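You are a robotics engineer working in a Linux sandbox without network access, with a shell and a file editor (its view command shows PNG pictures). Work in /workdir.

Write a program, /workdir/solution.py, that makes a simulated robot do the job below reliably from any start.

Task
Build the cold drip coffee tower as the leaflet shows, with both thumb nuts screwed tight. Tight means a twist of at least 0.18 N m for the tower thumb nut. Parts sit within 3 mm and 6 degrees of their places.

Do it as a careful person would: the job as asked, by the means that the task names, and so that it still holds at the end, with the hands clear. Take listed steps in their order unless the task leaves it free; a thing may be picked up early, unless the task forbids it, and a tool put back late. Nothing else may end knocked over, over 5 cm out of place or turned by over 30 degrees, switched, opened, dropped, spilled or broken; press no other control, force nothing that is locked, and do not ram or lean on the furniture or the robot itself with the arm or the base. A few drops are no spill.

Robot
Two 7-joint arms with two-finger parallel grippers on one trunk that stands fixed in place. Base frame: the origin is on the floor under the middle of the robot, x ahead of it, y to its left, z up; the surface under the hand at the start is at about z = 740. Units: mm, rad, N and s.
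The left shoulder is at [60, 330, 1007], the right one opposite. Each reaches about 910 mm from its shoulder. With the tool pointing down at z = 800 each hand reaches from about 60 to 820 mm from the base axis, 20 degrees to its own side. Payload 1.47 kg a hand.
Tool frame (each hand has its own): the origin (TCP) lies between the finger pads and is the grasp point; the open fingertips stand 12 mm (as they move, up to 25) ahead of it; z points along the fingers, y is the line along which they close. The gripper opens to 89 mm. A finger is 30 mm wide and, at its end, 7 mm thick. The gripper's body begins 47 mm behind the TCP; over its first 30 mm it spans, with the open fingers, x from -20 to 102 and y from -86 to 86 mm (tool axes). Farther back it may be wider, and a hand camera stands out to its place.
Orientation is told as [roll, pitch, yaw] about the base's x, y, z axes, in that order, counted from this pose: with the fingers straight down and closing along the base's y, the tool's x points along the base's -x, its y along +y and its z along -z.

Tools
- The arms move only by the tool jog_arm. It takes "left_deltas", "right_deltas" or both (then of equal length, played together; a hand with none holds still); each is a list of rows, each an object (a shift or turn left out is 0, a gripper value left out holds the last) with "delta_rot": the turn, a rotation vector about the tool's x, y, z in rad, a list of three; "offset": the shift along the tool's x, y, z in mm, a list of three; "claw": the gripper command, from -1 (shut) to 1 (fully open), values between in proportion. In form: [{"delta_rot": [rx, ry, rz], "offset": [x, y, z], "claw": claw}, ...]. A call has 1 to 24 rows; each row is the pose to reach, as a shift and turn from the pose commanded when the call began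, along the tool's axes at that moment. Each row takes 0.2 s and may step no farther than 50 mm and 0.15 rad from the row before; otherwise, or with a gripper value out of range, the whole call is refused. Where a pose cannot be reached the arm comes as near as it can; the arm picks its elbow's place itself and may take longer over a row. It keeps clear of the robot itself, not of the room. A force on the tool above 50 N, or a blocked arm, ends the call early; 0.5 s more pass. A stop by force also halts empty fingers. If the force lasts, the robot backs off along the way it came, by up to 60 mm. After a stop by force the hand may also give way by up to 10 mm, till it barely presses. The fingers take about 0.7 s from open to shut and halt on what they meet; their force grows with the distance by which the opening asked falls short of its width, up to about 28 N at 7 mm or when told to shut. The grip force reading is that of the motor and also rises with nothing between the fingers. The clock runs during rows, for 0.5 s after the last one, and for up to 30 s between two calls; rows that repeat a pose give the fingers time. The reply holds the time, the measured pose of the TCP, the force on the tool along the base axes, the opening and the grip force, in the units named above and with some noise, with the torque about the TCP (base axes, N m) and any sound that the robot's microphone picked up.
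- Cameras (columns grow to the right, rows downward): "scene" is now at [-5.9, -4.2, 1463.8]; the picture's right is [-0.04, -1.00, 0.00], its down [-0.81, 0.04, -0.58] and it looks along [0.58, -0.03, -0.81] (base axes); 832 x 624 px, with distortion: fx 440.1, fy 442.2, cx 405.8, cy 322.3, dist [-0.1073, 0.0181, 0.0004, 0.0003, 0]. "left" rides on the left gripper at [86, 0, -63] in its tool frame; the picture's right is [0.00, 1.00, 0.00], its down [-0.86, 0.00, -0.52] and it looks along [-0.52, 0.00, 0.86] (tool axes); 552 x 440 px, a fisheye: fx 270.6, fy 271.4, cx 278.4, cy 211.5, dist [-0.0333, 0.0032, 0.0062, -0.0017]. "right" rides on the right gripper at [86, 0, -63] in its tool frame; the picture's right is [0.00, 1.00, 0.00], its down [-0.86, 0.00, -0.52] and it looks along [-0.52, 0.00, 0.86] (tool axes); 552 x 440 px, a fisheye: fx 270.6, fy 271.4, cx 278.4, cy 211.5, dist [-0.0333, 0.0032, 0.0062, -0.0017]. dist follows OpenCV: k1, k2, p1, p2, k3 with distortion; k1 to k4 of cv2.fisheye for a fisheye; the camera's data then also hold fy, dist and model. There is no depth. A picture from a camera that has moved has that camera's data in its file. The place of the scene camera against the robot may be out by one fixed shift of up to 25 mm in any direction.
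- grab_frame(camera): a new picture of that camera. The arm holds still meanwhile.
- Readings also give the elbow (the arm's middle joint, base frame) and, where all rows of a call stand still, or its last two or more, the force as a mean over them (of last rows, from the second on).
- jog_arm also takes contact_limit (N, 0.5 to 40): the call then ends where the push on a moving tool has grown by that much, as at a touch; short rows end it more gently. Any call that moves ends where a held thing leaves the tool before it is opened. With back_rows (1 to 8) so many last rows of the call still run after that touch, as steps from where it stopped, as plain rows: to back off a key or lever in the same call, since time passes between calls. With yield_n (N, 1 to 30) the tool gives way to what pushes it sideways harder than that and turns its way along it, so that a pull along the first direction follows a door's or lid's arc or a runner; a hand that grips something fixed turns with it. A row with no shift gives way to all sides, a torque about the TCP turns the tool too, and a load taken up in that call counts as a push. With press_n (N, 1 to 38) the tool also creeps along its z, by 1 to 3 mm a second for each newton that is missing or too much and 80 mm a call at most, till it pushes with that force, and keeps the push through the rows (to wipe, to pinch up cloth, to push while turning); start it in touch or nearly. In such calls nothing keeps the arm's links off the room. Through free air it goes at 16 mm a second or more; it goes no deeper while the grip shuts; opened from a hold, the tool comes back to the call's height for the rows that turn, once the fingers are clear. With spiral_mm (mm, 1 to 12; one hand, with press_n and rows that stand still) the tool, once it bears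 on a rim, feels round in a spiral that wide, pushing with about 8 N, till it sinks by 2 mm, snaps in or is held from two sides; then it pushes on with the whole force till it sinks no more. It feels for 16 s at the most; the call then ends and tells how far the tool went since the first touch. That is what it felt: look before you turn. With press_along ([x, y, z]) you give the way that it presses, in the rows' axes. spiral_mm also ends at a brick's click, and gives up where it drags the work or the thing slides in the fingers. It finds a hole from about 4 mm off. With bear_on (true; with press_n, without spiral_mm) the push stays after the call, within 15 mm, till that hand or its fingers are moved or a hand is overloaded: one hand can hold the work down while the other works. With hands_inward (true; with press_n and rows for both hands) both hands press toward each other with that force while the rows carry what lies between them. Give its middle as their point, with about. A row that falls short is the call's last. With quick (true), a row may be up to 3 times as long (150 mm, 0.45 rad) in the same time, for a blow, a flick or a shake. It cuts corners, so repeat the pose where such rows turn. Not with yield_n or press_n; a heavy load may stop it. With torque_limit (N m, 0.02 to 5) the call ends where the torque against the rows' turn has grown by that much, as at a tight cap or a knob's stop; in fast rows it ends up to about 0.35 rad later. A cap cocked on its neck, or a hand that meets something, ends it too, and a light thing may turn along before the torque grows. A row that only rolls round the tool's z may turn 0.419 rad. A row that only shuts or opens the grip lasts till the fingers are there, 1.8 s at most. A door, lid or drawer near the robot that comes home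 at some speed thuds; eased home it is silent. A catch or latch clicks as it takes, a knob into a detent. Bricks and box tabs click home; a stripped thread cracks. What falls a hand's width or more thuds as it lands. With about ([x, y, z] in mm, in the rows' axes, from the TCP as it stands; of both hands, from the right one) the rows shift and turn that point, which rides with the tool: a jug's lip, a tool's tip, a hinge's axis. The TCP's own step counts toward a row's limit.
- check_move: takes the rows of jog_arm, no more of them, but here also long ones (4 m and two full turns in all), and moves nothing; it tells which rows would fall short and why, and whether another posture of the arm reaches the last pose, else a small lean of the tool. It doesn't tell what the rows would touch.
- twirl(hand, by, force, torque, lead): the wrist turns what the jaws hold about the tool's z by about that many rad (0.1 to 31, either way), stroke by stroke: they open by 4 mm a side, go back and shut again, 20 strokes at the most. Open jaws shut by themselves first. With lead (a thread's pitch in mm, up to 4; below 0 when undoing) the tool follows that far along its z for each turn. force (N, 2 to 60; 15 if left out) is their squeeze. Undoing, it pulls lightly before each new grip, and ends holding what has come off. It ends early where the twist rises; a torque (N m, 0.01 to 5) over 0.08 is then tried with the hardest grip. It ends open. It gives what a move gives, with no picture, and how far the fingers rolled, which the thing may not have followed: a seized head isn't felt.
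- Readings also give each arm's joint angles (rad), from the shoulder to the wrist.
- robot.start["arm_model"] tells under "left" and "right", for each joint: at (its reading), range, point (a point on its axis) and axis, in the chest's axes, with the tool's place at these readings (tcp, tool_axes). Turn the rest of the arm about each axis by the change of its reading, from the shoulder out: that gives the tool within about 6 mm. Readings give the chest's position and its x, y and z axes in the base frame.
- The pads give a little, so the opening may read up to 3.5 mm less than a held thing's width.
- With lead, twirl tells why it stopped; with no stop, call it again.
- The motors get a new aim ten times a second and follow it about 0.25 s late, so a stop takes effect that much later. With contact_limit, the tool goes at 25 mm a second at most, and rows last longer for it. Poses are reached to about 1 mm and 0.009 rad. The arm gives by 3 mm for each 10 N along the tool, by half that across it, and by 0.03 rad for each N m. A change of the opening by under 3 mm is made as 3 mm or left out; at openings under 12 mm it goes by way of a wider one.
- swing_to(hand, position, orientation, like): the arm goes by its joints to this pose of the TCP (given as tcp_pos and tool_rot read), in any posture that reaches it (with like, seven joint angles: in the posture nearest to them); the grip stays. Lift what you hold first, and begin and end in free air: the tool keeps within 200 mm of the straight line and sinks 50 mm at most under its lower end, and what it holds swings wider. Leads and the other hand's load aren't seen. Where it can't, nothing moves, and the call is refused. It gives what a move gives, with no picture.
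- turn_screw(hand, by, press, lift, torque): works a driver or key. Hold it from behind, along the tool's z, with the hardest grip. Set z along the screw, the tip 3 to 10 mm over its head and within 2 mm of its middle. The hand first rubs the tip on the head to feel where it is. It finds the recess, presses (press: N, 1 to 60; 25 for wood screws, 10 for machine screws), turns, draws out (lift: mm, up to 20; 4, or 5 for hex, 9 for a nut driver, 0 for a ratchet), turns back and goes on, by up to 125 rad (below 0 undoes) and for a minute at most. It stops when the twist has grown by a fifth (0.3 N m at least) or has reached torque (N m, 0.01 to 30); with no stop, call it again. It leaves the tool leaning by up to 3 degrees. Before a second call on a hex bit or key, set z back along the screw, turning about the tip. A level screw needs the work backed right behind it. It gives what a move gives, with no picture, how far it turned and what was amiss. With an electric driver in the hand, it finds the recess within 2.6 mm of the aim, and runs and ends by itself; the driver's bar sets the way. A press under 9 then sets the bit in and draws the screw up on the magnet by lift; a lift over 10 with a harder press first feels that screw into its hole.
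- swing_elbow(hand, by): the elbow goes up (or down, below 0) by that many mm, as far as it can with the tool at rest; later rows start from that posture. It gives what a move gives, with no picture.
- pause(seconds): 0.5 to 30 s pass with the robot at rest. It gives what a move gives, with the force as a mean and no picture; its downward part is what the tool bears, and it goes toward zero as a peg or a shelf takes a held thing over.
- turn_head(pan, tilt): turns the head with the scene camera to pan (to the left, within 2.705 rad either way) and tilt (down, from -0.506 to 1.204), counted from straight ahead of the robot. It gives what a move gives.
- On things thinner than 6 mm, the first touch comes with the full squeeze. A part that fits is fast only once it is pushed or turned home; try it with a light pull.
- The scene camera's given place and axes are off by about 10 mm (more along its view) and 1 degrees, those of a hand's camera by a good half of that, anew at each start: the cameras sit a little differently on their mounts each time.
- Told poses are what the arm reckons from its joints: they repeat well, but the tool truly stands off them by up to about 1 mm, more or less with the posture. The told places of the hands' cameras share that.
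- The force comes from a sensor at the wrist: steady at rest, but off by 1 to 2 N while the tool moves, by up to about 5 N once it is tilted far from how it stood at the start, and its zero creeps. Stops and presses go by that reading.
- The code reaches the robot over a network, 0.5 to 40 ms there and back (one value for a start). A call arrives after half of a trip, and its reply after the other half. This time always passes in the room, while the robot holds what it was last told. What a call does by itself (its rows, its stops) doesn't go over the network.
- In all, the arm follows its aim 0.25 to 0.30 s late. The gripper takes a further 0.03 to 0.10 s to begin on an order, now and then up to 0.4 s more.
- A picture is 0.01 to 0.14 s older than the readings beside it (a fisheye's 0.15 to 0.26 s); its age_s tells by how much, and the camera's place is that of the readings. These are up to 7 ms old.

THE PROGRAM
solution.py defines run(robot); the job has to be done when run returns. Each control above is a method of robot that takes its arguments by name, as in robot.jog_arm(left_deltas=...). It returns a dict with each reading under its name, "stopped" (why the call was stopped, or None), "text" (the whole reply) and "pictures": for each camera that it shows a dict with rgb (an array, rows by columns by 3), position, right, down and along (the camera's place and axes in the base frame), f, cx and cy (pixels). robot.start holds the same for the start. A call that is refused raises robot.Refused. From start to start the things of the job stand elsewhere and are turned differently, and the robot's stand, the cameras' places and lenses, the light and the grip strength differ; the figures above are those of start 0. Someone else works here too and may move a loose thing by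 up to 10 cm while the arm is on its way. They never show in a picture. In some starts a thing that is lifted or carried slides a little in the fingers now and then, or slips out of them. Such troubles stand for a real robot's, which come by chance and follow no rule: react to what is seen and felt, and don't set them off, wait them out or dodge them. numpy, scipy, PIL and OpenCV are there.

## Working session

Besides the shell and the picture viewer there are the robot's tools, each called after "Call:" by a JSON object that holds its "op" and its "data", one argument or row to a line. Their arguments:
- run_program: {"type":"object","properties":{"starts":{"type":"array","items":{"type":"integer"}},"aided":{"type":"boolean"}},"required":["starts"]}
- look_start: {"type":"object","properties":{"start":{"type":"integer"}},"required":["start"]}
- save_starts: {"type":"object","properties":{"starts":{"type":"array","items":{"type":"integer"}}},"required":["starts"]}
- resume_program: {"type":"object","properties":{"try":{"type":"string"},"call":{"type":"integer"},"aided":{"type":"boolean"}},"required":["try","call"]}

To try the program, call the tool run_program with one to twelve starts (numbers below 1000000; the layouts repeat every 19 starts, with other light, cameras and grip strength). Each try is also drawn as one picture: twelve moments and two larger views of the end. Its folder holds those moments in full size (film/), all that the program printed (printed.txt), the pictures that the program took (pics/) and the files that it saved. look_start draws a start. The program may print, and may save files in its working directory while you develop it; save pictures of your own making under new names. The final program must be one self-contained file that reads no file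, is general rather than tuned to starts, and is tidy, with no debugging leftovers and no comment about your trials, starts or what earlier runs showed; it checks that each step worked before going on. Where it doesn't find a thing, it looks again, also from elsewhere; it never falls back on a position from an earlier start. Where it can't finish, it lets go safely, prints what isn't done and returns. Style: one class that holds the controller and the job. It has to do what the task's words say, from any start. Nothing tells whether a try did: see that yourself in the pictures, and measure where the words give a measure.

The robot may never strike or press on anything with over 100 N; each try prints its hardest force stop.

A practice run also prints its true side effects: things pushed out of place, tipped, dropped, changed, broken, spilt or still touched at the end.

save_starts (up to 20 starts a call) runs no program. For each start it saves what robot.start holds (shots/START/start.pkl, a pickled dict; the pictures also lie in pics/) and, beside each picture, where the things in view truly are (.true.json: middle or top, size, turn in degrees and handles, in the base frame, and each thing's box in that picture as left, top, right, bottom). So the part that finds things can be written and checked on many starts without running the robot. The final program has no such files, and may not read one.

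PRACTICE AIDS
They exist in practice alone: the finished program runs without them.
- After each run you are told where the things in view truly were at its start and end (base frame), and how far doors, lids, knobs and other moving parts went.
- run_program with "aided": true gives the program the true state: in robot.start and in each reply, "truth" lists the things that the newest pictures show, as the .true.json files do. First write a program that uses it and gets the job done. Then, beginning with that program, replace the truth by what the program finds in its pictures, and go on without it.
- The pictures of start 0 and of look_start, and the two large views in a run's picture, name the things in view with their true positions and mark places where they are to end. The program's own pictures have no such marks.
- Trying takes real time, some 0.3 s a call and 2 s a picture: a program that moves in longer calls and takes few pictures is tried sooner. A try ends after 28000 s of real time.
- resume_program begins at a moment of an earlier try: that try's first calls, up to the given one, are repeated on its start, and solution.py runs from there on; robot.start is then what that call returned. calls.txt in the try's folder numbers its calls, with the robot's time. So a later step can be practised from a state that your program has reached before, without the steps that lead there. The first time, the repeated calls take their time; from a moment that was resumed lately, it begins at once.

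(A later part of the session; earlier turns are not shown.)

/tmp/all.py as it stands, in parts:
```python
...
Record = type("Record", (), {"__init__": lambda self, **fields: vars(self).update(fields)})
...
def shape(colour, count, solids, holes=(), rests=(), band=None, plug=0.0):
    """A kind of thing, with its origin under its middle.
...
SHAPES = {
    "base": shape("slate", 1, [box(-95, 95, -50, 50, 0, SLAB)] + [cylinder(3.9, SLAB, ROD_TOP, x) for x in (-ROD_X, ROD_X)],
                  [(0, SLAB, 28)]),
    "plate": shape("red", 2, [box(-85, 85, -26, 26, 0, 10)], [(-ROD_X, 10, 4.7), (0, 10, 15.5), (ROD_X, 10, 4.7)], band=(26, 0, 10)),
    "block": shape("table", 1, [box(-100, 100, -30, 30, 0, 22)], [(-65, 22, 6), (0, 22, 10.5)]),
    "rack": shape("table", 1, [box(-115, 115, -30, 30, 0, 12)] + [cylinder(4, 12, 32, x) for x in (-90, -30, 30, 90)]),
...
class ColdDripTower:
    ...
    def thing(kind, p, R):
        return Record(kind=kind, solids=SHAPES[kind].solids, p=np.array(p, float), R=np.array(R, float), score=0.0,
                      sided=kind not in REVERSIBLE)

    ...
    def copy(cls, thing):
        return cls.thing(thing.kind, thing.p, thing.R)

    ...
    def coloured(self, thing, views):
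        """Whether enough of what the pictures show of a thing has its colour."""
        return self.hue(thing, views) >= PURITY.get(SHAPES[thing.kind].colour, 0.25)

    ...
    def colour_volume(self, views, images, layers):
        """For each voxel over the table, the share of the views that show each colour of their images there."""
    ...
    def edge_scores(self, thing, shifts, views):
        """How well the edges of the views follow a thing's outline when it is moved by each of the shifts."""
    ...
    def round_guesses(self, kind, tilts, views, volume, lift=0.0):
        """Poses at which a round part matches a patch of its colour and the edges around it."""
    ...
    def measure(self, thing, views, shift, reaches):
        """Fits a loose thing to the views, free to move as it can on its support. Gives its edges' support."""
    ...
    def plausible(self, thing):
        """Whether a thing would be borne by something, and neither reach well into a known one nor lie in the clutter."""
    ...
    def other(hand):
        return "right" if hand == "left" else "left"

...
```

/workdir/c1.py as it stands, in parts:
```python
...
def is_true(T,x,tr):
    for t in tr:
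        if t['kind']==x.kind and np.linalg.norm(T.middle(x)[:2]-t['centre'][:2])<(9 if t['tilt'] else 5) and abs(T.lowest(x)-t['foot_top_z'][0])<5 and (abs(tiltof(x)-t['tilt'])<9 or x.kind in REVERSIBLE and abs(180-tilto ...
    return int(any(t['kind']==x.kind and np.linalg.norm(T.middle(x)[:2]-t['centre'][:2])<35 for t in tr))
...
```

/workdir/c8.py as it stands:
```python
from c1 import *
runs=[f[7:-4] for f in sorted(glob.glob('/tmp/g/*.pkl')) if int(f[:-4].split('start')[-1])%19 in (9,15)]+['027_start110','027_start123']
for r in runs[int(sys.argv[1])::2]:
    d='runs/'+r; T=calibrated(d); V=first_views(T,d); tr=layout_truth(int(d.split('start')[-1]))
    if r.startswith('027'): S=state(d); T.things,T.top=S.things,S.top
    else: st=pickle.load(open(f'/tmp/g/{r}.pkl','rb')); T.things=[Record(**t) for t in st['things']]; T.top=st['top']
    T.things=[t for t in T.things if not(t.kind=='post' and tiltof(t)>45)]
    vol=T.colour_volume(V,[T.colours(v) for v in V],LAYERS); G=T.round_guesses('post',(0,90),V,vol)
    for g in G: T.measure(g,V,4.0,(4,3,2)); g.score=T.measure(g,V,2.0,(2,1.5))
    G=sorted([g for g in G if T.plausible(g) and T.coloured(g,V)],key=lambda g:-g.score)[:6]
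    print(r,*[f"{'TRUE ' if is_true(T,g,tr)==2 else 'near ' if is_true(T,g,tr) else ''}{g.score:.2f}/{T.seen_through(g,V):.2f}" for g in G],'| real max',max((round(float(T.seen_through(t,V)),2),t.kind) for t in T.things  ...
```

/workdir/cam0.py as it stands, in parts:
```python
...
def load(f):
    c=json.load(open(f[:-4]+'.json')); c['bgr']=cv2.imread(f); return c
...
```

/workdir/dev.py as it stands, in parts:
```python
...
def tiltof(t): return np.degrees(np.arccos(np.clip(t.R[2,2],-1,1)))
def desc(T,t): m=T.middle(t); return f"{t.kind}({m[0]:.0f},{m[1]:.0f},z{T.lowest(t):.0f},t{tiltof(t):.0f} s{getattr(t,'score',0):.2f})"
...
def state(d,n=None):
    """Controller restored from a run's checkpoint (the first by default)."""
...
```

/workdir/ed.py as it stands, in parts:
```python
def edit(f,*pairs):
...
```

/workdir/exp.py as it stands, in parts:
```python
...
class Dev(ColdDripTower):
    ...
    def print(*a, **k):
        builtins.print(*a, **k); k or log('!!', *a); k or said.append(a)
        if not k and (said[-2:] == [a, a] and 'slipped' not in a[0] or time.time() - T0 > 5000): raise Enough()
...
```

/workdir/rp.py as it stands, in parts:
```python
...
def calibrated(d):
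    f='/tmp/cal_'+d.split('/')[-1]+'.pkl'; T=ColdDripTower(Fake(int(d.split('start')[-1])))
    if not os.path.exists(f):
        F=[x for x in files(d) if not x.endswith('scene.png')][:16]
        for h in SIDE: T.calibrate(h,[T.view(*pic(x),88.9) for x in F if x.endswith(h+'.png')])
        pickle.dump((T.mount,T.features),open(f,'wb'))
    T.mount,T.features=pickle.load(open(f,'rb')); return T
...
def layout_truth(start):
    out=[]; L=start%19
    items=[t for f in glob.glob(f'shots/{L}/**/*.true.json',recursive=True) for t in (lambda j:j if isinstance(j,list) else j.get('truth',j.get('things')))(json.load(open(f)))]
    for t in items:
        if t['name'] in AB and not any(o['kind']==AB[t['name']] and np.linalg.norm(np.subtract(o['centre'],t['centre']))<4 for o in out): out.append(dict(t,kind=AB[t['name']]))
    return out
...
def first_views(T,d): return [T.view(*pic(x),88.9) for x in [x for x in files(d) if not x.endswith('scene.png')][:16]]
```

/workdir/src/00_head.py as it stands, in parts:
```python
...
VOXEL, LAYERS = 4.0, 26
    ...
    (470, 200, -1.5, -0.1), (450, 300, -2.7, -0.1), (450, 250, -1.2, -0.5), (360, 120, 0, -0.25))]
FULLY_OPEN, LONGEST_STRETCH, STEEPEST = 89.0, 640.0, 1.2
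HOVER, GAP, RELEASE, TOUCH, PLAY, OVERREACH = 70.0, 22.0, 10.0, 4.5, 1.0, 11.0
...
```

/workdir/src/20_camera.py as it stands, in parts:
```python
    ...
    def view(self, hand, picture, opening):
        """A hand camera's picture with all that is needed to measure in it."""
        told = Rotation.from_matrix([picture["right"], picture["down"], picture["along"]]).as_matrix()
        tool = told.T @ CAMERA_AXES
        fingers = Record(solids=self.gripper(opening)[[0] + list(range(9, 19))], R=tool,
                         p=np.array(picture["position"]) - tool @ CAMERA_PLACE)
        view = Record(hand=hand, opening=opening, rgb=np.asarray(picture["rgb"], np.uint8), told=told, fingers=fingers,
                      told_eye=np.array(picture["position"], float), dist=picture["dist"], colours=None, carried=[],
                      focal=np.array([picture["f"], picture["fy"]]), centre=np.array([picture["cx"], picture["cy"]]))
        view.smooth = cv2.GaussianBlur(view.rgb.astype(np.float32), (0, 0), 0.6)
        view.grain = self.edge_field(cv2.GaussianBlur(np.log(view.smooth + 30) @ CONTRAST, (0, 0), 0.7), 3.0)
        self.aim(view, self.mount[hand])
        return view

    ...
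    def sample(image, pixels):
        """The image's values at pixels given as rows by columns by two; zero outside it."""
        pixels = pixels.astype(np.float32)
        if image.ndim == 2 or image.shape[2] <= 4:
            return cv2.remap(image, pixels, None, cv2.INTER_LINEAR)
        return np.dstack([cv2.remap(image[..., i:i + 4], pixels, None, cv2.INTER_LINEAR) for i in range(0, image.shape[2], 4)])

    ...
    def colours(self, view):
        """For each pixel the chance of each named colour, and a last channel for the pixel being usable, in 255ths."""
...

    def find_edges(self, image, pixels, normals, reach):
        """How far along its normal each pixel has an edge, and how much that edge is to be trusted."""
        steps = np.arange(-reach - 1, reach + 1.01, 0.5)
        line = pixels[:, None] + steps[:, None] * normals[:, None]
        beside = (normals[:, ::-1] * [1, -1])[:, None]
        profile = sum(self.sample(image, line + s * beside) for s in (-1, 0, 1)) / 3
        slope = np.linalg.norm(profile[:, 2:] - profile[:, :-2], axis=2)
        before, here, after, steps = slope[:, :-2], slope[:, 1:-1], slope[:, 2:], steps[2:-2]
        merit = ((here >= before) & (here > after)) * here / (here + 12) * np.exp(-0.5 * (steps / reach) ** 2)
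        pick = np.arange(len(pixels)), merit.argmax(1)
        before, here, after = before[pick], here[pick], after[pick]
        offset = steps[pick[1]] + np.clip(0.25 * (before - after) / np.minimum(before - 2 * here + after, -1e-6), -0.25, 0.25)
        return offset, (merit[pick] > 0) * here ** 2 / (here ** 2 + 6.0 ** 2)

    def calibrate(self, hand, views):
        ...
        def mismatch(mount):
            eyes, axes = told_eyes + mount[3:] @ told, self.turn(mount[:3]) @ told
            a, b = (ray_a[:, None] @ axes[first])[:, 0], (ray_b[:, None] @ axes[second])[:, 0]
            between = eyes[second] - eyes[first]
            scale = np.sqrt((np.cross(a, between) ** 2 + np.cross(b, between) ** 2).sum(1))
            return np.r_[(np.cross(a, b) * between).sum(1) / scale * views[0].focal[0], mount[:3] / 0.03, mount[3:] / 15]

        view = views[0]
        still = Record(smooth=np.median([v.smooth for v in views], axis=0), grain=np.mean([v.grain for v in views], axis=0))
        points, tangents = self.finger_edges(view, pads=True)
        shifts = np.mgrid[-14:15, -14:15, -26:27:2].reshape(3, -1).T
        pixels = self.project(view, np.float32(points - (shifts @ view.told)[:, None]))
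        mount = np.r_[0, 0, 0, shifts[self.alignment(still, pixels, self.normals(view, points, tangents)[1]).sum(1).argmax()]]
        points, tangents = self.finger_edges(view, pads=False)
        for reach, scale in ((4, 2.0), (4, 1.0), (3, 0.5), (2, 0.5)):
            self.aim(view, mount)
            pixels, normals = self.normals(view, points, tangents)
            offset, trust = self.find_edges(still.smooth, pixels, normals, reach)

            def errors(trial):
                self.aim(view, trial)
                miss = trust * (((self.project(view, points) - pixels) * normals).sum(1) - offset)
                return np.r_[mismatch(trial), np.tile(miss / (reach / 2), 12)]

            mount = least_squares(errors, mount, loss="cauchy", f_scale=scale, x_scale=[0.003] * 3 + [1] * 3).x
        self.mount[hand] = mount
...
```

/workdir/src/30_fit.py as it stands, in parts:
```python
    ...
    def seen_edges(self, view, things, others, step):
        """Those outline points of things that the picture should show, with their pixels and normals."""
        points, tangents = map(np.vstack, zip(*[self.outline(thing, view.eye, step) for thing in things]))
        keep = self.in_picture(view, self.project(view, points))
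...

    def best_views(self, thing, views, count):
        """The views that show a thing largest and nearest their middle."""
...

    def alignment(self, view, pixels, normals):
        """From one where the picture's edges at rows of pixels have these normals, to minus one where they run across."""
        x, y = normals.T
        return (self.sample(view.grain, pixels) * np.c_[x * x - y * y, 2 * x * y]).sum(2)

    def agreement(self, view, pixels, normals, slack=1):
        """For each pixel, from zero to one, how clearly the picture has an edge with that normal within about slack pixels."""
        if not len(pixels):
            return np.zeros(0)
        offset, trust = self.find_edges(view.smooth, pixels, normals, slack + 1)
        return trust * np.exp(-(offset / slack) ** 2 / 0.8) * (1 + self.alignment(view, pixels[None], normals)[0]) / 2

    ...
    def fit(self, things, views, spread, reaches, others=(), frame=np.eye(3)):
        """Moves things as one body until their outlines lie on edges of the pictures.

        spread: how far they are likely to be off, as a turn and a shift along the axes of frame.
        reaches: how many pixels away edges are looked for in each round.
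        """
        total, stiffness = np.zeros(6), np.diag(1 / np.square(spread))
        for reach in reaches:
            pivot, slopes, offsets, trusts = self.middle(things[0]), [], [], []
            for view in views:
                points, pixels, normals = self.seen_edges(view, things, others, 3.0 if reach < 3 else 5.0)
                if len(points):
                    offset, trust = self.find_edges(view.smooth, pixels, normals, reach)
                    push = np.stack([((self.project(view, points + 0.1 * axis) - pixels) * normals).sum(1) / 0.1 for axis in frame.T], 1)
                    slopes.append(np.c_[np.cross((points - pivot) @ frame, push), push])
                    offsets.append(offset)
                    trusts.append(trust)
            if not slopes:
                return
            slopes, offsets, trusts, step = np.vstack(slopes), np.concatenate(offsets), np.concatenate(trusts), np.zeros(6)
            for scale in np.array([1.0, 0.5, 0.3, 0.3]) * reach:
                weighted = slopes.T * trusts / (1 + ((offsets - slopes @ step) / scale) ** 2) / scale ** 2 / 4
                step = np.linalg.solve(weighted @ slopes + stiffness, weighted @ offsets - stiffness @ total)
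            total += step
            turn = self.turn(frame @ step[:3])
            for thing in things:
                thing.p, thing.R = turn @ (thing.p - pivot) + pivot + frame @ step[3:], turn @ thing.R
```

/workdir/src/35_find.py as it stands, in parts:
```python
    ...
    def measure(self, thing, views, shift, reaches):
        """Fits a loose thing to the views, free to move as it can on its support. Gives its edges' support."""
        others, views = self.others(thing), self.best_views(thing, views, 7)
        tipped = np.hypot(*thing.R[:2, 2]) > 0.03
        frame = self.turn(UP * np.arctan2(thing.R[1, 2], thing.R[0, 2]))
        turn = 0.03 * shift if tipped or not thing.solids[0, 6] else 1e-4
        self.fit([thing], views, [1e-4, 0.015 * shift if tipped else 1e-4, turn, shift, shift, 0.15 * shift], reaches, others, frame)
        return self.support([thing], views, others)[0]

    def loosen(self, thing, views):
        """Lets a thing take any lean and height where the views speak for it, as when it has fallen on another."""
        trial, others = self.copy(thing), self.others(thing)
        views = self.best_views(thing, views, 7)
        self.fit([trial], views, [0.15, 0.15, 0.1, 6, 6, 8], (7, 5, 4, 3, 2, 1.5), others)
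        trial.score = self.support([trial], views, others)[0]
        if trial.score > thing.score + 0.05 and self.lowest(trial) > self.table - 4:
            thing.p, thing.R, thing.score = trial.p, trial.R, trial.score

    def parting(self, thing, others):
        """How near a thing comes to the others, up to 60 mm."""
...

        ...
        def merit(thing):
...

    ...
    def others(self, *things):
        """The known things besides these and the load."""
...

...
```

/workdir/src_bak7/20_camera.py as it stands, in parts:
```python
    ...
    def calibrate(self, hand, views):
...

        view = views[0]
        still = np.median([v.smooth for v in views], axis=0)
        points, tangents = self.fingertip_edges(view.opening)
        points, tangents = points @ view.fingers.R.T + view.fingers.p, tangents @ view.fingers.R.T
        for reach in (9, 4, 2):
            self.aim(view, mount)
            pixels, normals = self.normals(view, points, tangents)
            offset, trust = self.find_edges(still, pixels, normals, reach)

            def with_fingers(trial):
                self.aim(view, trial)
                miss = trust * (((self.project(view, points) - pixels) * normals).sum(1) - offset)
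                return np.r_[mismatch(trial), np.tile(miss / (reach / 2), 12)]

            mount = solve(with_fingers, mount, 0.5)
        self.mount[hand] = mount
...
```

```bash
cd /workdir && export OMP_NUM_THREADS=1 && cp -r src src_bak10 && cat ed.py && python - <<'E'
from ed import edit
edit('src/20_camera.py',
 ('''colours=None, carried=[],
''','''colours=None, carried=[], claimed=None,
'''),
 ('''    def find_edges(self, image, pixels, normals, reach):
        """How far along its normal each pixel has an edge, and how much that edge is to be trusted."""''',
  '''    def find_edges(self, view, pixels, normals, reach):
        """How far along its normal each pixel has an edge that is not claimed yet, and how much that edge is to be trusted."""'''),
 ('self.sample(image, line + s * beside)','self.sample(view.smooth, line + s * beside)'),
 ('''        pick = np.arange(len(pixels)), merit.argmax(1)
''','''        if view.claimed is not None:
            merit *= self.sample(view.claimed, line[:, 2:-2]) < 0.5
        pick = np.arange(len(pixels)), merit.argmax(1)
'''),
 ('grain=np.mean([v.grain for v in views], axis=0))','grain=np.mean([v.grain for v in views], axis=0),\n                       claimed=None)'),
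 ('self.find_edges(still.smooth,','self.find_edges(still,'))
edit('src/30_fit.py',
 ('self.find_edges(view.smooth, pixels, normals, slack + 1)','self.find_edges(view, pixels, normals, slack + 1)'),
 ('self.find_edges(view.smooth, pixels, normals, reach)','self.find_edges(view, pixels, normals, reach)'),
 ('''    def alignment(self''','''    def own_views(self, thing, views):
        """The best views of a thing, with the edges claimed that belong to neighbours of its colour."""
        alike = [other for other in self.others(thing) if SHAPES[other.kind].colour == SHAPES[thing.kind].colour and self.parting(thing, [other]) < 8]
        views = [Record(**vars(view)) for view in self.best_views(thing, views, 7)]
        for view in views if alike else ():
            view.claimed = np.zeros(view.rgb.shape[:2], np.float32)
            for pixel in self.seen_edges(view, alike, [], 0.5)[1]:
                cv2.circle(view.claimed, np.int32(16 * pixel), 20, 1, -1, shift=4)
        return views

    def alignment(self'''))
edit('src/35_find.py',
 ('others, views = self.others(thing), self.best_views(thing, views, 7)','others, views = self.others(thing), self.own_views(thing, views)'),
 ('''        views = self.best_views(thing, views, 7)
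        self.fit([trial], views, [0.15''','''        views = self.own_views(thing, views)
        self.fit([trial], views, [0.15'''))
E
grep -n "find_edges" src/*.py exp.py; (timeout 550 python c8.py 0 > /tmp/a0.txt 2>&1 &) ; timeout 550 python c8.py 1 > /tmp/a1.txt 2>&1; sleep 20; cat /tmp/a0.txt /tmp/a1.txt
```

```text
def edit(f,*pairs):
    f='/workdir/'+f; s=open(f).read()
    for a,b in pairs:
        if isinstance(a,tuple):
            i=s.index(a[0]); a=s[i:s.index(a[1],i)] if a[1] else s[i:]
        assert s.count(a)==1,(f,s.count(a),a[:70])
        s=s.replace(a,b)
    open(f,'w').write(s)
src/20_camera.py:97:    def find_edges(self, view, pixels, normals, reach):
src/20_camera.py:145:            offset, trust = self.find_edges(still, pixels, normals, reach)
src/30_fit.py:39:        offset, trust = self.find_edges(view, pixels, normals, slack + 1)
src/30_fit.py:82:                    offset, trust = self.find_edges(view, pixels, normals, reach)
020_start9 TRUE 0.45/0.07 0.19/0.00 0.19/0.00 0.18/0.00 0.17/0.00 0.07/0.52 | real max (0.09, 'lid')
023_start28 TRUE 0.42/0.05 0.18/0.00 0.18/0.00 0.17/0.00 0.10/0.45 0.08/0.66 | real max (0.09, 'lid')
024_start47 TRUE 0.46/0.06 0.20/0.00 0.18/0.00 0.07/0.46 0.07/0.66 0.06/0.60 | real max (0.12, 'post')
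026_start104 TRUE 0.42/0.06 0.21/0.00 0.20/0.00 0.16/0.00 0.09/0.72 0.07/0.56 | real max (0.13, 'lid')
027_start110 TRUE 0.23/0.06 0.17/0.00 near 0.13/0.24 0.13/0.00 0.09/0.69 0.06/0.58 | real max (0.14, 'lid')
022_start9 TRUE 0.44/0.07 0.19/0.00 0.19/0.00 0.17/0.00 0.15/0.00 0.07/0.39 | real max (0.08, 'post')
023_start34 TRUE 0.31/0.05 0.20/0.00 0.18/0.00 near 0.14/0.38 0.11/0.00 0.09/0.50 | real max (0.12, 'lid')
024_start53 TRUE 0.37/0.05 0.21/0.00 0.19/0.00 near 0.15/0.37 0.13/0.00 0.09/0.68 | real max (0.13, 'lid')
026_start110 TRUE 0.21/0.06 0.17/0.00 0.14/0.00 near 0.12/0.21 0.09/0.64 0.07/0.62 | real max (0.13, 'lid')
027_start123 TRUE 0.38/0.06 0.19/0.00 0.17/0.00 0.14/0.00 0.08/0.72 0.07/0.62 | real max (0.09, 'lid')
```

```bash
cd /workdir && export OMP_NUM_THREADS=1 && python - <<'E'
from ed import edit
edit('src/20_camera.py',('here ** 2 / (here ** 2 + 6.0 ** 2)','here ** 2 / (here ** 2 + (6.0 if view.claimed is None else FAINT) ** 2)'))
edit('src/00_head.py',('FULLY_OPEN,','FAINT = 3.0\nFULLY_OPEN,'))
E
cat > c9.py <<'E'
from c1 import *
import dev
runs=['023_start34','026_start110','027_start110','020_start9']
for r in runs[int(sys.argv[1])::2]:
    d='runs/'+r; T=calibrated(d); V=first_views(T,d); tr=layout_truth(int(d.split('start')[-1]))
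    if r.startswith('027'): S=state(d); T.things,T.top=S.things,S.top
    else: st=pickle.load(open(f'/tmp/g/{r}.pkl','rb')); T.things=[Record(**t) for t in st['things']]; T.top=st['top']
    T.things=[t for t in T.things if not(t.kind=='post' and tiltof(t)>45)]
    vol=T.colour_volume(V,[T.colours(v) for v in V],LAYERS); G0=T.round_guesses('post',(0,90),V,vol)
    for faint in (6,3,1.5):
      dev.FAINT=faint; G=[T.copy(g) for g in G0]
      for g in G: T.measure(g,V,4.0,(4,3,2)); g.score=T.measure(g,V,2.0,(2,1.5))
      G=sorted([g for g in G if T.plausible(g) and T.coloured(g,V)],key=lambda g:-g.score)[:6]
      print(r,faint,*[f"{'TRUE ' if is_true(T,g,tr)==2 else 'near ' if is_true(T,g,tr) else ''}{desc(T,g)[4:]}/{T.edge_scores(g,np.zeros((1,3)),T.best_views(g,V,7))[0]:.2f}" for g in G],flush=True)
E
(timeout 550 python c9.py 0 > /tmp/a0.txt 2>&1 &) ; timeout 550 python c9.py 1 > /tmp/a1.txt 2>&1; sleep 10; cat /tmp/a0.txt /tmp/a1.txt
```

```text
023_start34 6 TRUE (612,271,z750,t90 s0.31)/0.51 (943,483,z740,t90 s0.20)/0.19 (860,-433,z740,t90 s0.18)/0.24 near (597,273,z750,t91 s0.14)/0.31 (950,527,z740,t0 s0.11)/0.17 (670,-74,z749,t88 s0.09)/0.18
023_start34 3 TRUE (612,271,z749,t91 s0.36)/0.51 (943,483,z740,t90 s0.20)/0.19 (860,-433,z740,t90 s0.18)/0.24 near (597,273,z750,t91 s0.17)/0.30 (670,-74,z748,t88 s0.13)/0.18 (668,-172,z750,t91 s0.11)/0.23
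023_start34 1.5 TRUE (612,271,z750,t90 s0.38)/0.51 (943,483,z740,t90 s0.20)/0.19 near (597,273,z749,t91 s0.19)/0.30 (860,-433,z740,t90 s0.18)/0.24 (668,-172,z750,t91 s0.15)/0.21 (614,184,z749,t89 s0.15)/0.04
027_start110 6 TRUE (610,273,z749,t89 s0.23)/0.51 (944,486,z738,t92 s0.17)/0.16 near (597,273,z750,t90 s0.13)/0.30 (945,530,z740,t0 s0.13)/0.17 (665,-71,z749,t89 s0.09)/0.19 (681,-162,z749,t91 s0.06)/0.24
027_start110 3 TRUE (610,273,z749,t89 s0.27)/0.50 (944,486,z738,t92 s0.17)/0.16 near (596,273,z750,t90 s0.17)/0.30 (945,530,z740,t0 s0.13)/0.17 (665,-70,z749,t92 s0.12)/0.19 (681,-162,z749,t91 s0.10)/0.24
027_start110 1.5 TRUE (610,273,z749,t89 s0.30)/0.50 near (596,273,z750,t90 s0.19)/0.30 (944,486,z738,t92 s0.17)/0.16 (681,-161,z750,t91 s0.13)/0.24 (945,530,z740,t0 s0.13)/0.17 (662,-161,z747,t94 s0.11)/0.20
026_start110 6 TRUE (610,273,z749,t89 s0.21)/0.50 (943,487,z739,t91 s0.17)/0.15 (947,530,z740,t0 s0.14)/0.19 near (595,273,z750,t90 s0.12)/0.31 (665,-73,z749,t88 s0.09)/0.15 (681,-162,z749,t91 s0.07)/0.22
026_start110 3 TRUE (610,273,z748,t88 s0.25)/0.50 (943,487,z739,t91 s0.17)/0.15 near (595,273,z750,t90 s0.16)/0.30 (947,530,z740,t0 s0.14)/0.19 (665,-73,z749,t89 s0.13)/0.16 (681,-164,z749,t91 s0.11)/0.20
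026_start110 1.5 TRUE (610,273,z748,t88 s0.27)/0.49 near (595,273,z750,t89 s0.17)/0.30 (943,487,z739,t91 s0.17)/0.15 (665,-73,z749,t89 s0.16)/0.16 (947,530,z740,t0 s0.14)/0.19 (681,-163,z749,t92 s0.13)/0.22
020_start9 6 TRUE (443,142,z749,t89 s0.45)/0.58 (843,381,z737,t87 s0.19)/0.17 (897,186,z739,t92 s0.19)/0.23 (874,193,z740,t90 s0.18)/0.19 (881,173,z739,t89 s0.17)/0.20 (603,-367,z748,t93 s0.07)/0.15
020_start9 3 TRUE (443,141,z749,t89 s0.51)/0.58 (843,381,z737,t87 s0.19)/0.17 (897,186,z739,t92 s0.19)/0.23 (874,193,z740,t90 s0.18)/0.19 (881,173,z739,t89 s0.17)/0.20 (575,-280,z746,t85 s0.10)/0.22
020_start9 1.5 TRUE (443,141,z749,t89 s0.53)/0.58 (843,381,z737,t87 s0.19)/0.17 (897,186,z739,t92 s0.19)/0.23 (874,193,z740,t90 s0.18)/0.19 (881,173,z739,t89 s0.17)/0.20 (463,208,z749,t89 s0.13)/0.11
```

```bash
cd /workdir && cat exp.py; grep -n "confirm\|look" runs/027_start123/log.txt | head -30; sed -n 1,30p runs/027_start123/log.txt | cut -c1-220
```

```text
# ======================= development only =======================
import os, pickle, sys, time, traceback
FAST, DROPS, SCRAMBLE = False, 0, False
import resource
class Enough(BaseException): pass
class Counter:
    def __init__(s, robot, n): s._r, s.n, s.start, s.Refused = robot, n, robot.start, robot.Refused
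    def __getattr__(s, name):
        f = getattr(s._r, name)
        def call(**kw):
            s.n += 1
            if name == 'jog_arm' and s.__dict__.get('drop') is not None:
                for row in [v for k, v in kw.items() if k.endswith('_deltas')][0]:
                    s.drop[0] -= 1
                    if s.drop[0] == 0: row['claw'] = min(2 * (s.drop[1] + 8) / 89 - 1, 1); LOG.write('!! FORCED DROP\n')
                    if s.drop[0] == -2: row['claw'] = -1.0
                if s.drop[0] <= -2: s.drop = None
            r = f(**kw); s.last = r
            for t in r.get('truth', []) if name == 'grab_frame' else (): s.__dict__.setdefault('seen', {})[t['name'], tuple(np.round(np.array(t['centre']) / 8))] = t
            if name == 'check_move': LOG.write(f"   #{s.n} check {r['text'][:150]!r}\n")
            elif name != 'grab_frame':
                h = kw.get('hand') or [k for k in kw if k.endswith('_deltas')][0][:-7]
                LOG.write(f"   #{s.n} {name} {h[0]} t{r['t']:.0f} {r[h+'_tcp_pos']} {r[h+'_tool_rot']} F{r[h+'_contact_force']} w{r[h+'_grip_width']} {kw.get('contact_limit','')} {(r['stopped'] or '')[:60]}"+(f" q{r[h+'_joint angles']}" if name=='swing_to' or not kw.get('contact_limit') else '')+"\n")
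            else: s.pics = s.__dict__.get('pics', 0) + 1; LOG.write(f"   #{s.n} pic {kw['camera']} no.{s.pics}\n")
            LOG.flush()
            return r
        return call
def log(*a): LOG.write(' '.join(map(str, a)) + '\n'); LOG.flush()
def plain(x):
    if isinstance(x, Record): return {'__rec__': {k: plain(v) for k, v in vars(x).items()}}
    return x
STATE = ('mount', 'table', 'top', 'clutter', 'features', 'tight', 'mapped')
def dump(T):
    return dict({k: getattr(T, k) for k in STATE}, arms={h: vars(a) for h, a in T.arms.items()}, things=[vars(t) for t in T.things], tower=[T.things.index(t) for t in T.tower])
def restore(T, d):
    for k in STATE: setattr(T, k, d.get(k, k == 'mapped'))
    T.arms = {h: Record(**a) for h, a in d['arms'].items()}; T.things = [Record(**t) for t in d['things']]; T.tower = [T.things[i] for i in d['tower']]
def short(t): return f"{t.kind}{np.round(t.p,1)}t{np.degrees(np.arccos(np.clip(t.R[2,2],-1,1))):.1f}"
class Dev(ColdDripTower):
    def install(s, kind, foot, along):
        log(f"== {kind} {foot} {along} call {s.robot.n} real {time.time()-T0:.0f}"); print(kind[:3], end=' ')
        s.save(); super().install(kind, foot, along)
    def save(s):
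        d = dump(s)
        if os.path.exists('clutter.pkl'): d['clutter'] = None
        else: pickle.dump(s.clutter.astype(np.float32) if s.clutter is not None else None, open('clutter.pkl', 'wb')); d['clutter'] = None
        pickle.dump(d, open(f'state_{s.robot.n}.pkl', 'wb'))
    def lift(s, hand, by, step=25.0, touch=None):
        if s.load is not None and by == HOVER and step == 14.0:
            s.picks = getattr(s, 'picks', 0) + 1
            if s.picks in s.drill: s.robot.drop = [s.drill[s.picks], s.width(hand)]
        return super().lift(hand, by, step, touch)
    def aim_at(s, seat, faith):
        if s.robot.__dict__.get('drop') and s.robot.drop[0] > 0: s.robot.drop = None
        super().aim_at(seat, faith)
    def survey(s, *a):
        log('== survey', s.robot.n); s.robot.seen = {}
        if s.tower: s.save()
        super().survey(*a)
        log('truth', ' '.join(f"{t['name'].split()[-1]}{t['centre']}t{t['tilt']}" for t in s.robot.seen.values() if t['tilt'] > 1 or t['foot_top_z'][0] > 745 or t['foot_top_z'][0] < 700))
        log('found', ' '.join(f"{short(t)}s{getattr(t,'score',0):.2f}" for t in s.things), 'missing', [k for k in SHAPES if s.missing(k)], s.table)
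    def pick(s, p):
        s.before = None
        log(f"pick {p.hand} {short(p.part)} tilt {np.degrees(p.grasp.tilt):.0f} grasp {p.grasp.p.round(1)} open {p.opening} pick {p.pick.round(2)} place {p.place.round(2)}"); super().pick(p)
    def support(s, things, views, others=(), slack=1):
        r = super().support(things, views, others, slack); who = sys._getframe(1).f_code.co_name
        if who == 'measure': who = sys._getframe(2).f_code.co_name
        if who in ('confirm', 'fit_tower', 'sits', 'moved_near'): log(f"  {who} {short(things[0])} s{r[0]:.2f} n{r[1]}")
        return r
    def look(s, hand):
        v = super().look(hand); s.audit(s.robot.last.get('truth', []))
        if s.tower: pickle.dump(dict(things=[vars(t).copy() for t in s.things], mount=s.mount, opening=v.opening, tower=[s.things.index(t) for t in s.tower]), open(f'look_{s.robot.pics}.pkl', 'wb'))
        return v
    def audit(s, truth):
        known = s.__dict__.setdefault('known_truth', {})
        for t in truth:
            c, old = np.array(t['centre'], float), known.setdefault(t['name'], [])
            if s.load is not None and np.linalg.norm(c - s.middle(s.load.thing)) < 12: continue
            d = [np.linalg.norm(c - o) for o in old]
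            if d and min(d) < 1.9: continue
            if d and min(d) < 60: log(f"?? MOVED {t['name']} {old[int(np.argmin(d))]} -> {c} t{t['tilt']} call {s.robot.n}"); old.pop(int(np.argmin(d)))
            old.append(c)
    def go(s, hand, path, step=40.0, touch=None):
        if not touch and s.tower:
            here = s.pose(hand); P = s.between([here] + path, 3, 0.03)
            if np.abs(P[:, :2] - here[:2]).max() > 8 and np.abs(np.diff(P[:, 3])).max() < 1:
                r = s.room(P, s.width(hand), s.obstacles(hand), s.load).min(1)
                if r.min() < 2: log(f"?? TIGHT {sys._getframe(1).f_code.co_name} {r.min():.1f} at {P[r.argmin()].round(1)} first {r[0]:.1f} last {r[-1]:.1f} call {s.robot.n}")
        return super().go(hand, path, step, touch)
    def gauge(s, view, faith=1.0):
        a = s.load.p.copy(); r = super().gauge(view, faith); m = s.middle(s.load.thing)
        t = min(s.robot.last.get('truth', []), key=lambda t: np.linalg.norm(m - t['centre']), default=None)
        log(f"  load {s.load.p.round(1)} change {(s.load.p-a).round(1)} {r} s{view.carried[0].score:.2f} tilt {s.tilt(s.load.thing):.1f}", t and f"true off {(t['centre'] - m).round(1)} t{t['tilt']}"); return r
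    def sight(s, seat, views):
        super().sight(seat, views); log(f"  seat {seat.p.round(1)} yaw {s.yaw(seat):.3f}")
    def sink(s, foot, step):
        r = super().sink(foot, step); log(f"  sink to {foot:.1f} -> {s.load.thing.p.round(1)} {r}"); return r
    def centre(s, seat):
        a = s.load.thing.p.copy(); super().centre(seat); log(f'  centre {a.round(1)} -> {s.load.thing.p.round(1)} axis {s.tower[0].p.round(1)}')
    def tighten(s, plan):
        return True if FAST else super().tighten(plan)
    def sits(s, seat, views):
        if FAST and seat.kind == 'nut': seat = Record(**dict(vars(seat), foot=seat.foot + 7))
        r = super().sits(seat, views); return r
    def attempt(s, f):
        for _ in range(4):
            try: return f()
            except (Trouble, s.robot.Refused) as e:
                print(f'Setback: {e}')
                try: s.clear_hands(); s.survey()
                except (Trouble, s.robot.Refused) as e: print(f'Setback2: {e}'); s.clear_hands(); s.survey()
    def scramble(s, kinds):
        s.survey()
        for kind in kinds:
            keep, n = LEANS.get(kind, (90,)), SHAPES[kind].count
            if not s.loose(kind): continue
            last = lambda: s.loose(kind)[-1]
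            for lean in (108,) if kind in ('funnel', 'spreader') else (125,) if kind == 'lid' else (101, 165):
                LEANS[kind] = (lean,); log('== SCRAMBLE', kind, lean); s.save()
                def tip():
                    part = last(); found = s.plan_righting(part)
                    if not found: return log('!! cannot scramble')
                    s.pick(found[0]); s.set_down(found[1:]); s.things.remove(part); s.survey()
                if s.loose(kind): s.attempt(tip)
            LEANS[kind] = keep; log('== RIGHT', kind)
            if kind == 'nut':
                other = s.loose('nut')[0]; ready = s.ready; s.ready = lambda p: p is not other
                s.attempt(lambda: s.install('nut', 192, -ROD_X)); s.ready = ready; continue
            for _ in range(5):
                if not s.loose(kind) or s.tilt(last()) < 5: break
                s.save()
                if not s.attempt(lambda: s.ready(last()) and s.relocate(last()) or s.right(last())): log('!! cannot right'); break
            log('== DONE', s.loose(kind) and short(last()))
    def clear_hands(s):
        log('== clear', s.robot.n); super().clear_hands()
MIX = [("funnel", "beaker", "nut"), ("lid", "basket", "nut"), ("spreader", "cup", "nozzle"), ("lid", "flask", "funnel"), ("spreader", "beaker", "nut")]
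def run(robot):
    global LOG, T0, print
    LOG, T0 = open('log.txt', 'w'), time.time(); np.set_printoptions(suppress=True, linewidth=200)
    import builtins
    said = []
    def print(*a, **k):
        builtins.print(*a, **k); k or log('!!', *a); k or said.append(a)
        if not k and (said[-2:] == [a, a] and 'slipped' not in a[0] or time.time() - T0 > 5000): raise Enough()
    rng = np.random.default_rng(int(abs(robot.start['left_tcp_pos'][0] * 1000 + robot.start['right_tcp_pos'][1] * 10)))
    Dev.drill = {int(i): int(rng.integers(3, 24)) for i in rng.choice(np.arange(1, 17 + DROPS), DROPS, replace=False)}
    try:
        if 'arm_model' in robot.start and robot.start['t'] == 0: T = Dev(Counter(robot, 0)); (T.unfold(), T.scramble(MIX[int(rng.integers(99)) % len(MIX)])) if SCRAMBLE else T.build()
        else:
            d, n = open('/workdir/resume.txt').read().split(); st = pickle.load(open(f'/workdir/runs/{d}/state_{n}.pkl', 'rb'))
            st['clutter'] = pickle.load(open(f'/workdir/runs/{d}/clutter.pkl', 'rb'))
            robot.start = dict(pickle.load(open('/workdir/shots/0/start.pkl', 'rb')), **robot.start)
            T = Dev(Counter(robot, int(n))); restore(T, st); T.unfolded = True; T.build()
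    except Enough: pass
    except Exception:
        log(traceback.format_exc()); raise
    log('real', round(time.time() - T0), 'cpu', round(time.process_time()), 'rss', resource.getrusage(resource.RUSAGE_SELF).ru_maxrss // 1024, 'began', round(T0) % 100000)
51:  confirm beaker[571.2 356.5 740. ]t0.0 s0.44 n126
52:  confirm beaker[571.2 356.5 740. ]t0.0 s0.44 n126
93:  confirm funnel[450.2 322.5 740.5]t0.0 s0.85 n65
94:  confirm funnel[450.1 322.5 740.2]t0.0 s0.83 n65
126:  confirm post[456.5  23.8 739.7]t0.0 s0.73 n71
127:  confirm post[456.5  24.1 739.9]t0.0 s0.72 n71
185:  confirm post[611.2  49.5 740. ]t0.0 s0.71 n71
186:  confirm post[611.1  49.6 740. ]t0.0 s0.71 n71
227:  confirm post[638.4 177.8 739.3]t0.0 s0.65 n71
228:  confirm post[638.9 178.5 739.8]t0.0 s0.60 n71
269:  confirm plate[ 591.  -322.3  740.4]t0.0 s0.72 n175
270:  confirm plate[ 591.  -322.4  740.2]t0.0 s0.72 n175
310:  confirm cup[ 641.  -116.4  740. ]t0.0 s0.58 n104
311:  confirm cup[ 641.  -116.4  740. ]t0.0 s0.58 n104
359:  confirm basket[ 598.9 -490.3  740.4]t0.0 s0.66 n103
360:  confirm basket[ 598.7 -490.2  740. ]t0.0 s0.74 n72
395:  confirm spreader[ 351.2 -535.6  739.5]t0.0 s0.72 n58
396:  confirm spreader[ 351.3 -535.5  739.8]t0.0 s0.70 n58
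428:  confirm post[413.9 118.8 759. ]t88.9 s0.61 n71
429:  confirm post[414.  118.7 759.4]t89.4 s0.61 n71
468:  confirm post[437.3  30.9 749.8]t78.6 s0.59 n71
469:  confirm post[437.1  32.2 750. ]t78.0 s0.55 n71
507:  confirm plate[467.3 162.8 740.1]t0.0 s0.63 n175
508:  confirm plate[467.3 162.8 740.1]t0.0 s0.63 n175
550:  confirm nut[658.9 250.7 740. ]t0.0 s0.65 n48
551:  confirm nut[658.9 250.8 740. ]t0.0 s0.64 n48
590:  confirm nut[386.8 212.7 740.1]t0.0 s0.57 n48
591:  confirm nut[386.8 212.8 740. ]t0.0 s0.58 n48
629:  confirm nozzle[616.5  -7.3 739.9]t0.0 s0.59 n66
630:  confirm nozzle[616.5  -7.3 740. ]t0.0 s0.59 n66
   #1 jog_arm l t2 [432.5, 162.2, 1100.2] [-0.003, 0.0, 0.002] F[-0.4, -0.5, -0.6] w88.8   q[0.689, -0.239, -0.23, 1.904, -0.051, 1.47, -2.669]
   #2 jog_arm r t3 [411.5, -211.7, 1099.7] [0.0, -0.002, -0.002] F[-0.1, -0.2, -0.4] w88.8   q[1.381, -0.562, -0.764, 1.998, -0.379, 1.569, -2.442]
   #3 swing_to l t7 [300.1, 400.3, 1100.4] [0.004, 0.0, -3.138] F[0.2, -0.5, 0.0] w88.8   q[-0.29, -0.764, 0.002, 2.292, 0.003, 1.614, -0.286]
   #4 swing_to r t10 [300.4, -399.8, 1099.9] [-0.002, 0.0, 3.141] F[-0.2, -0.1, -0.2] w88.8   q[-0.283, -0.764, -0.002, 2.293, 0.0, 1.613, -0.283]
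== clear 4
== survey 4
   #5 jog_arm l t11 [359.5, 469.2, 1059.5] [-0.007, 0.246, 3.14] F[0.0, -0.4, -0.1] w88.8   q[-0.3, -0.712, -0.154, 2.445, -0.003, 1.175, -0.429]
   #6 pic left no.1
   #7 jog_arm l t13 [590.3, 470.1, 1061.0] [0.004, 0.452, 3.142] F[0.1, 0.0, -0.3] w88.8   q[-0.168, -0.08, -0.127, 2.018, 0.175, 0.778, -0.396]
   #8 pic left no.2
   #9 jog_arm l t17 [480.2, 300.2, 1060.0] [0.0, 0.002, -1.637] F[-0.2, -0.4, -0.1] w88.8   q[-0.136, -0.201, 0.187, 1.984, 0.037, 1.354, 1.543]
   #10 pic left no.3
   #11 jog_arm l t20 [618.9, 148.9, 1060.4] [-0.002, 0.452, 3.136] F[0.1, 0.0, -0.2] w88.8   q[0.024, 0.058, 0.342, 1.864, -0.243, 0.81, 0.489]
   #12 pic left no.4
   #13 jog_arm l t23 [470.0, 201.2, 1060.1] [0.002, 0.103, 1.644] F[-0.2, -0.3, -0.2] w88.8   q[0.028, -0.201, 0.202, 1.993, 0.145, 1.319, -1.306]
   #14 pic left no.5
   #15 jog_arm l t26 [450.0, 299.5, 1059.2] [-0.005, 0.099, 0.442] F[0.1, -0.6, -0.3] w88.8   q[0.066, -0.227, -0.017, 2.0, 0.049, 1.454, -2.658]
   #16 pic left no.6
   #17 jog_arm l t29 [450.2, 249.7, 1060.0] [0.005, 0.496, 1.942] F[-0.1, -0.7, -0.1] w88.8   q[-0.11, -0.433, 0.054, 2.288, 0.538, 1.182, -1.442]
   #18 pic left no.7
   #19 jog_arm l t32 [359.6, 120.5, 1059.2] [-0.004, 0.255, -3.14] F[-0.1, -0.3, 0.0] w88.8   q[-0.377, -0.86, 0.757, 2.32, 0.504, 1.279, 0.162]
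   #20 pic left no.8
   #21 jog_arm l t34 [301.0, 400.1, 1099.9] [0.002, 0.002, 3.135] F[0.2, -0.2, -0.3] w88.8   q[-0.471, -0.77, 0.112, 2.292, 0.079, 1.616, -0.394]
   #22 swing_to l t36 [299.8, 400.1, 1100.0] [0.0, 0.002, -3.141] F[-0.2, -0.4, -0.3] w88.8   q[-0.295, -0.766, 0.005, 2.293, 0.005, 1.613, -0.29]
   #23 jog_arm r t38 [359.8, -470.1, 1060.1] [-0.002, 0.251, 3.14] F[0.2, 0.0, -0.1] w88.8   q[-0.293, -0.712, -0.166, 2.443, -0.003, 1.175, -0.428]
   #24 pic right no.9
   #25 jog_arm r t40 [590.1, -470.2, 1060.2] [-0.002, 0.45, -3.142] F[0.2, 0.0, -0.3] w88.8   q[-0.161, -0.08, -0.133, 2.019, 0.168, 0.777, -0.391]
   #26 pic right no.10
   #27 jog_arm r t43 [479.8, -299.7, 1059.6] [0.002, 0.005, 1.639] F[0.2, 0.0, -0.3] w88.8   q[-0.131, -0.201, 0.183, 1.984, 0.031, 1.354, 1.546]
   #28 pic right no.11
```

```bash
cd /workdir && for r in 023_start34 024_start53 024_start47 023_start28; do echo $r; grep -B3 -A1 "confirm post.*t[789][0-9]\." runs/$r/log.txt | grep "pic\|confirm" | cut -c1-150; done; sed -n 420,470p runs/027_start123/log.txt | cut -c1-200
```

```text
023_start34
   #109 pic left no.37
  confirm post[619.3 307.4 758.9]t88.6 s0.47 n72
  confirm post[619.3 307.4 759.3]t89.3 s0.53 n64
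024_start53
   #383 pic left no.97
  confirm post[602.7 237.1 758.9]t88.6 s0.54 n71
  confirm post[602.8 237.1 759.2]t89.1 s0.55 n71
024_start47
   #299 pic left no.75
  confirm post[472.6 165.  760.9]t91.7 s0.55 n72
  confirm post[472.4 164.8 760.2]t90.7 s0.57 n72
023_start28
   #298 pic left no.74
  confirm post[472.  164.3 761.1]t92.0 s0.52 n72
  confirm post[472.3 163.7 760.2]t90.6 s0.51 n60
   #286 jog_arm r t578 [299.2, -400.2, 1099.9] [0.0, 0.002, 3.14] F[-0.1, 0.0, -0.6] w58.4   q[-0.084, -0.777, -0.119, 2.293, -0.084, 1.62, -0.173]
   #287 swing_to r t579 [299.6, -399.9, 1099.7] [0.002, 0.0, 3.14] F[0.2, 0.0, -0.5] w58.4   q[-0.276, -0.766, -0.003, 2.293, -0.005, 1.614, -0.278]
== post 107 -66.0 call 287 real 932
   #288 check 'every row is in reach'
pick left post[413.1 118.3 759.8]t90.0 tilt 35 grasp [25.5  0.  70.8] open 38 pick [472.38 160.31 779.49   0.62  -0.96   0.  ] place [ 365.84 -198.47  919.67    0.2     0.61    0.  ]
   #289 jog_arm l t614 [472.0, 159.9, 849.2] [0.005, 0.96, 0.618] F[-0.4, -1.0, -0.5] w30.4   q[0.497, 0.717, -0.534, 1.614, 0.785, 1.829, -2.793]
   #290 jog_arm l t615 [472.0, 160.0, 849.3] [0.003, 0.958, 0.618] F[-0.6, -1.1, -0.5] w38.4   q[0.497, 0.717, -0.536, 1.614, 0.785, 1.829, -2.793]
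   #291 pic left no.70
  confirm post[413.9 118.8 759. ]t88.9 s0.61 n71
  confirm post[414.  118.7 759.4]t89.4 s0.61 n71
   #292 jog_arm l t616 [472.2, 162.4, 844.9] [-0.002, 0.962, 0.647] F[0.0, -1.2, -0.5] w38.4   q[0.492, 0.712, -0.538, 1.642, 0.805, 1.808, -2.791]
   #293 jog_arm l t620 [471.6, 162.8, 779.0] [-0.002, 0.962, 0.647] F[-0.3, -1.4, -0.3] w38.4 6.0 
   #294 jog_arm l t621 [471.6, 162.9, 779.1] [-0.002, 0.962, 0.647] F[-0.3, -1.3, -0.1] w20.0   q[0.475, 0.84, -0.508, 1.634, 0.845, 1.724, -2.861]
   #295 jog_arm l t623 [471.1, 163.0, 849.2] [-0.002, 0.962, 0.647] F[-0.1, -1.2, -0.6] w20.0   q[0.496, 0.702, -0.543, 1.646, 0.801, 1.813, -2.789]
   #296 jog_arm l t629 [364.6, -199.3, 1038.2] [0.001, -0.616, 0.194] F[0.1, -0.2, -0.8] w20.0   q[1.696, 0.415, -0.56, 1.494, -0.419, 1.197, -1.623]
   #297 jog_arm l t630 [356.0, -154.4, 1038.4] [0.001, -0.614, 0.194] F[0.0, 0.0, -0.4] w20.0   q[1.796, 0.248, -0.628, 1.709, -0.503, 1.161, -1.567]
   #298 pic left no.71
   #299 jog_arm l t631 [365.2, -199.4, 1038.3] [0.0, -0.614, 0.194] F[0.0, 0.1, -0.4] w20.0   q[1.717, 0.422, -0.59, 1.492, -0.401, 1.194, -1.634]
   #300 pic left no.72
  load [26.3 -0.  71.3] change [ 0.5 -0.   0.7] True s0.00 tilt 0.2 true off [ 0.7  0.7 -0.4] t179
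  fit_tower base[ 438.7 -159.2  740. ]t0.0 s0.50 n1071
  seat [ 383.6 -195.8  847. ] yaw 0.590
   #301 jog_arm l t633 [364.9, -199.2, 1024.2] [0.0, -0.614, 0.194] F[0.1, -0.1, -0.4] w20.0 8.0 
   #302 pic left no.73
  load [26.1  0.1 71.4] change [-0.3  0.1  0.1] True s0.00 tilt 0.3 true off [ 0.8  0.3 -0.4] t179
  fit_tower base[ 438.6 -159.1  740. ]t0.0 s0.53 n1589
  seat [ 383.8 -195.8  847. ] yaw 0.591
   #303 jog_arm l t635 [364.6, -200.3, 1024.5] [0.003, -0.607, 0.192] F[0.2, 0.0, -0.8] w20.0 8.0 
   #304 jog_arm l t640 [365.0, -199.8, 1003.0] [0.005, -0.607, 0.192] F[0.0, 0.2, -0.7] w20.0 4.5 
  sink to 930.0 -> [ 383.9 -195.7  929.5] False
   #305 jog_arm l t644 [365.6, -199.5, 928.1] [-0.003, -0.606, 0.199] F[2.4, 2.2, 1.4] w20.0 9.0 
  sink to 854.0 -> [ 384.5 -195.8  854.6] False
   #306 jog_arm l t647 [365.6, -199.5, 921.5] [-0.003, -0.606, 0.197] F[1.5, 1.0, 0.9] w20.0 4.5 stopped in row 10 (left hand): the force on the tool changed
  sink to 836.0 -> [ 384.5 -195.8  848. ] True
   #307 jog_arm l t648 [364.3, -200.2, 921.5] [-0.003, -0.606, 0.197] F[0.4, -0.4, -0.2] w30.0   q[1.703, 0.518, -0.574, 1.686, -0.403, 0.937, -1.508]
   #308 jog_arm l t650 [364.4, -200.2, 956.3] [-0.003, -0.604, 0.197] F[0.4, 0.1, -0.1] w30.0   q[1.702, 0.475, -0.569, 1.641, -0.41, 1.012, -1.541]
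   #309 pic left no.74
   #310 jog_arm l t651 [364.2, -200.0, 1047.2] [-0.003, -0.604, 0.197] F[0.3, -0.2, -0.4] w30.0   q[1.681, 0.41, -0.546, 1.468, -0.408, 1.22, -1.637]
  sits post[ 384.7 -196.6  847.6]t0.6 s0.55 n65
   #311 jog_arm l t655 [328.4, 124.8, 1076.4] [0.0, -0.274, 1.789] F[-0.5, 0.0, -0.4] w30.0   q[1.618, -0.391, -0.686, 1.984, -0.342, 1.726, -0.36]
   #312 jog_arm l t658 [299.5, 399.9, 1100.9] [0.002, 0.002, 3.142] F[-0.3, 0.0, -0.5] w30.0   q[0.887, -1.065, -0.562, 2.243, -0.506, 1.85, 0.436]
   #313 swing_to l t660 [299.4, 400.0, 1099.7] [0.0, -0.003, -3.14] F[-0.2, -0.4, -0.3] w30.0   q[-0.293, -0.763, 0.005, 2.292, 0.003, 1.616, -0.286]
== post 107 66.0 call 313 real 1094
   #314 check 'every row is in reach'
pick right post[431.  101.9 766.4]t103.0 tilt -35 grasp [-28.5   0.   70.8] open 38 pick [424.92  97.17 781.84   4.71   0.72   0.37] place [ 493.44 -139.54  921.39    4.71   -0.61   -0.  ]
   #315 jog_arm r t694 [424.2, 97.3, 851.8] [0.48, -0.658, -1.888] F[0.2, 0.4, -0.3] w58.4   q[0.782, 0.953, 0.579, 1.154, -0.939, 1.841, -0.033]
   #316 jog_arm r t695 [424.4, 97.2, 852.1] [0.48, -0.656, -1.889] F[0.2, 0.0, -0.1] w37.7   q[0.782, 0.951, 0.579, 1.155, -0.939, 1.841, -0.033]
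   #317 pic right no.75
  confirm post[437.3  30.9 749.8]t78.6 s0.59 n71
  confirm post[437.1  32.2 750. ]t78.0 s0.55 n71
   #318 jog_arm r t696 [424.5, 100.2, 845.5] [0.485, -0.682, -1.875] F[0.4, 0.0, -0.4] w37.7   q[0.806, 0.984, 0.567, 1.119, -0.953, 1.857, -0.056]
```

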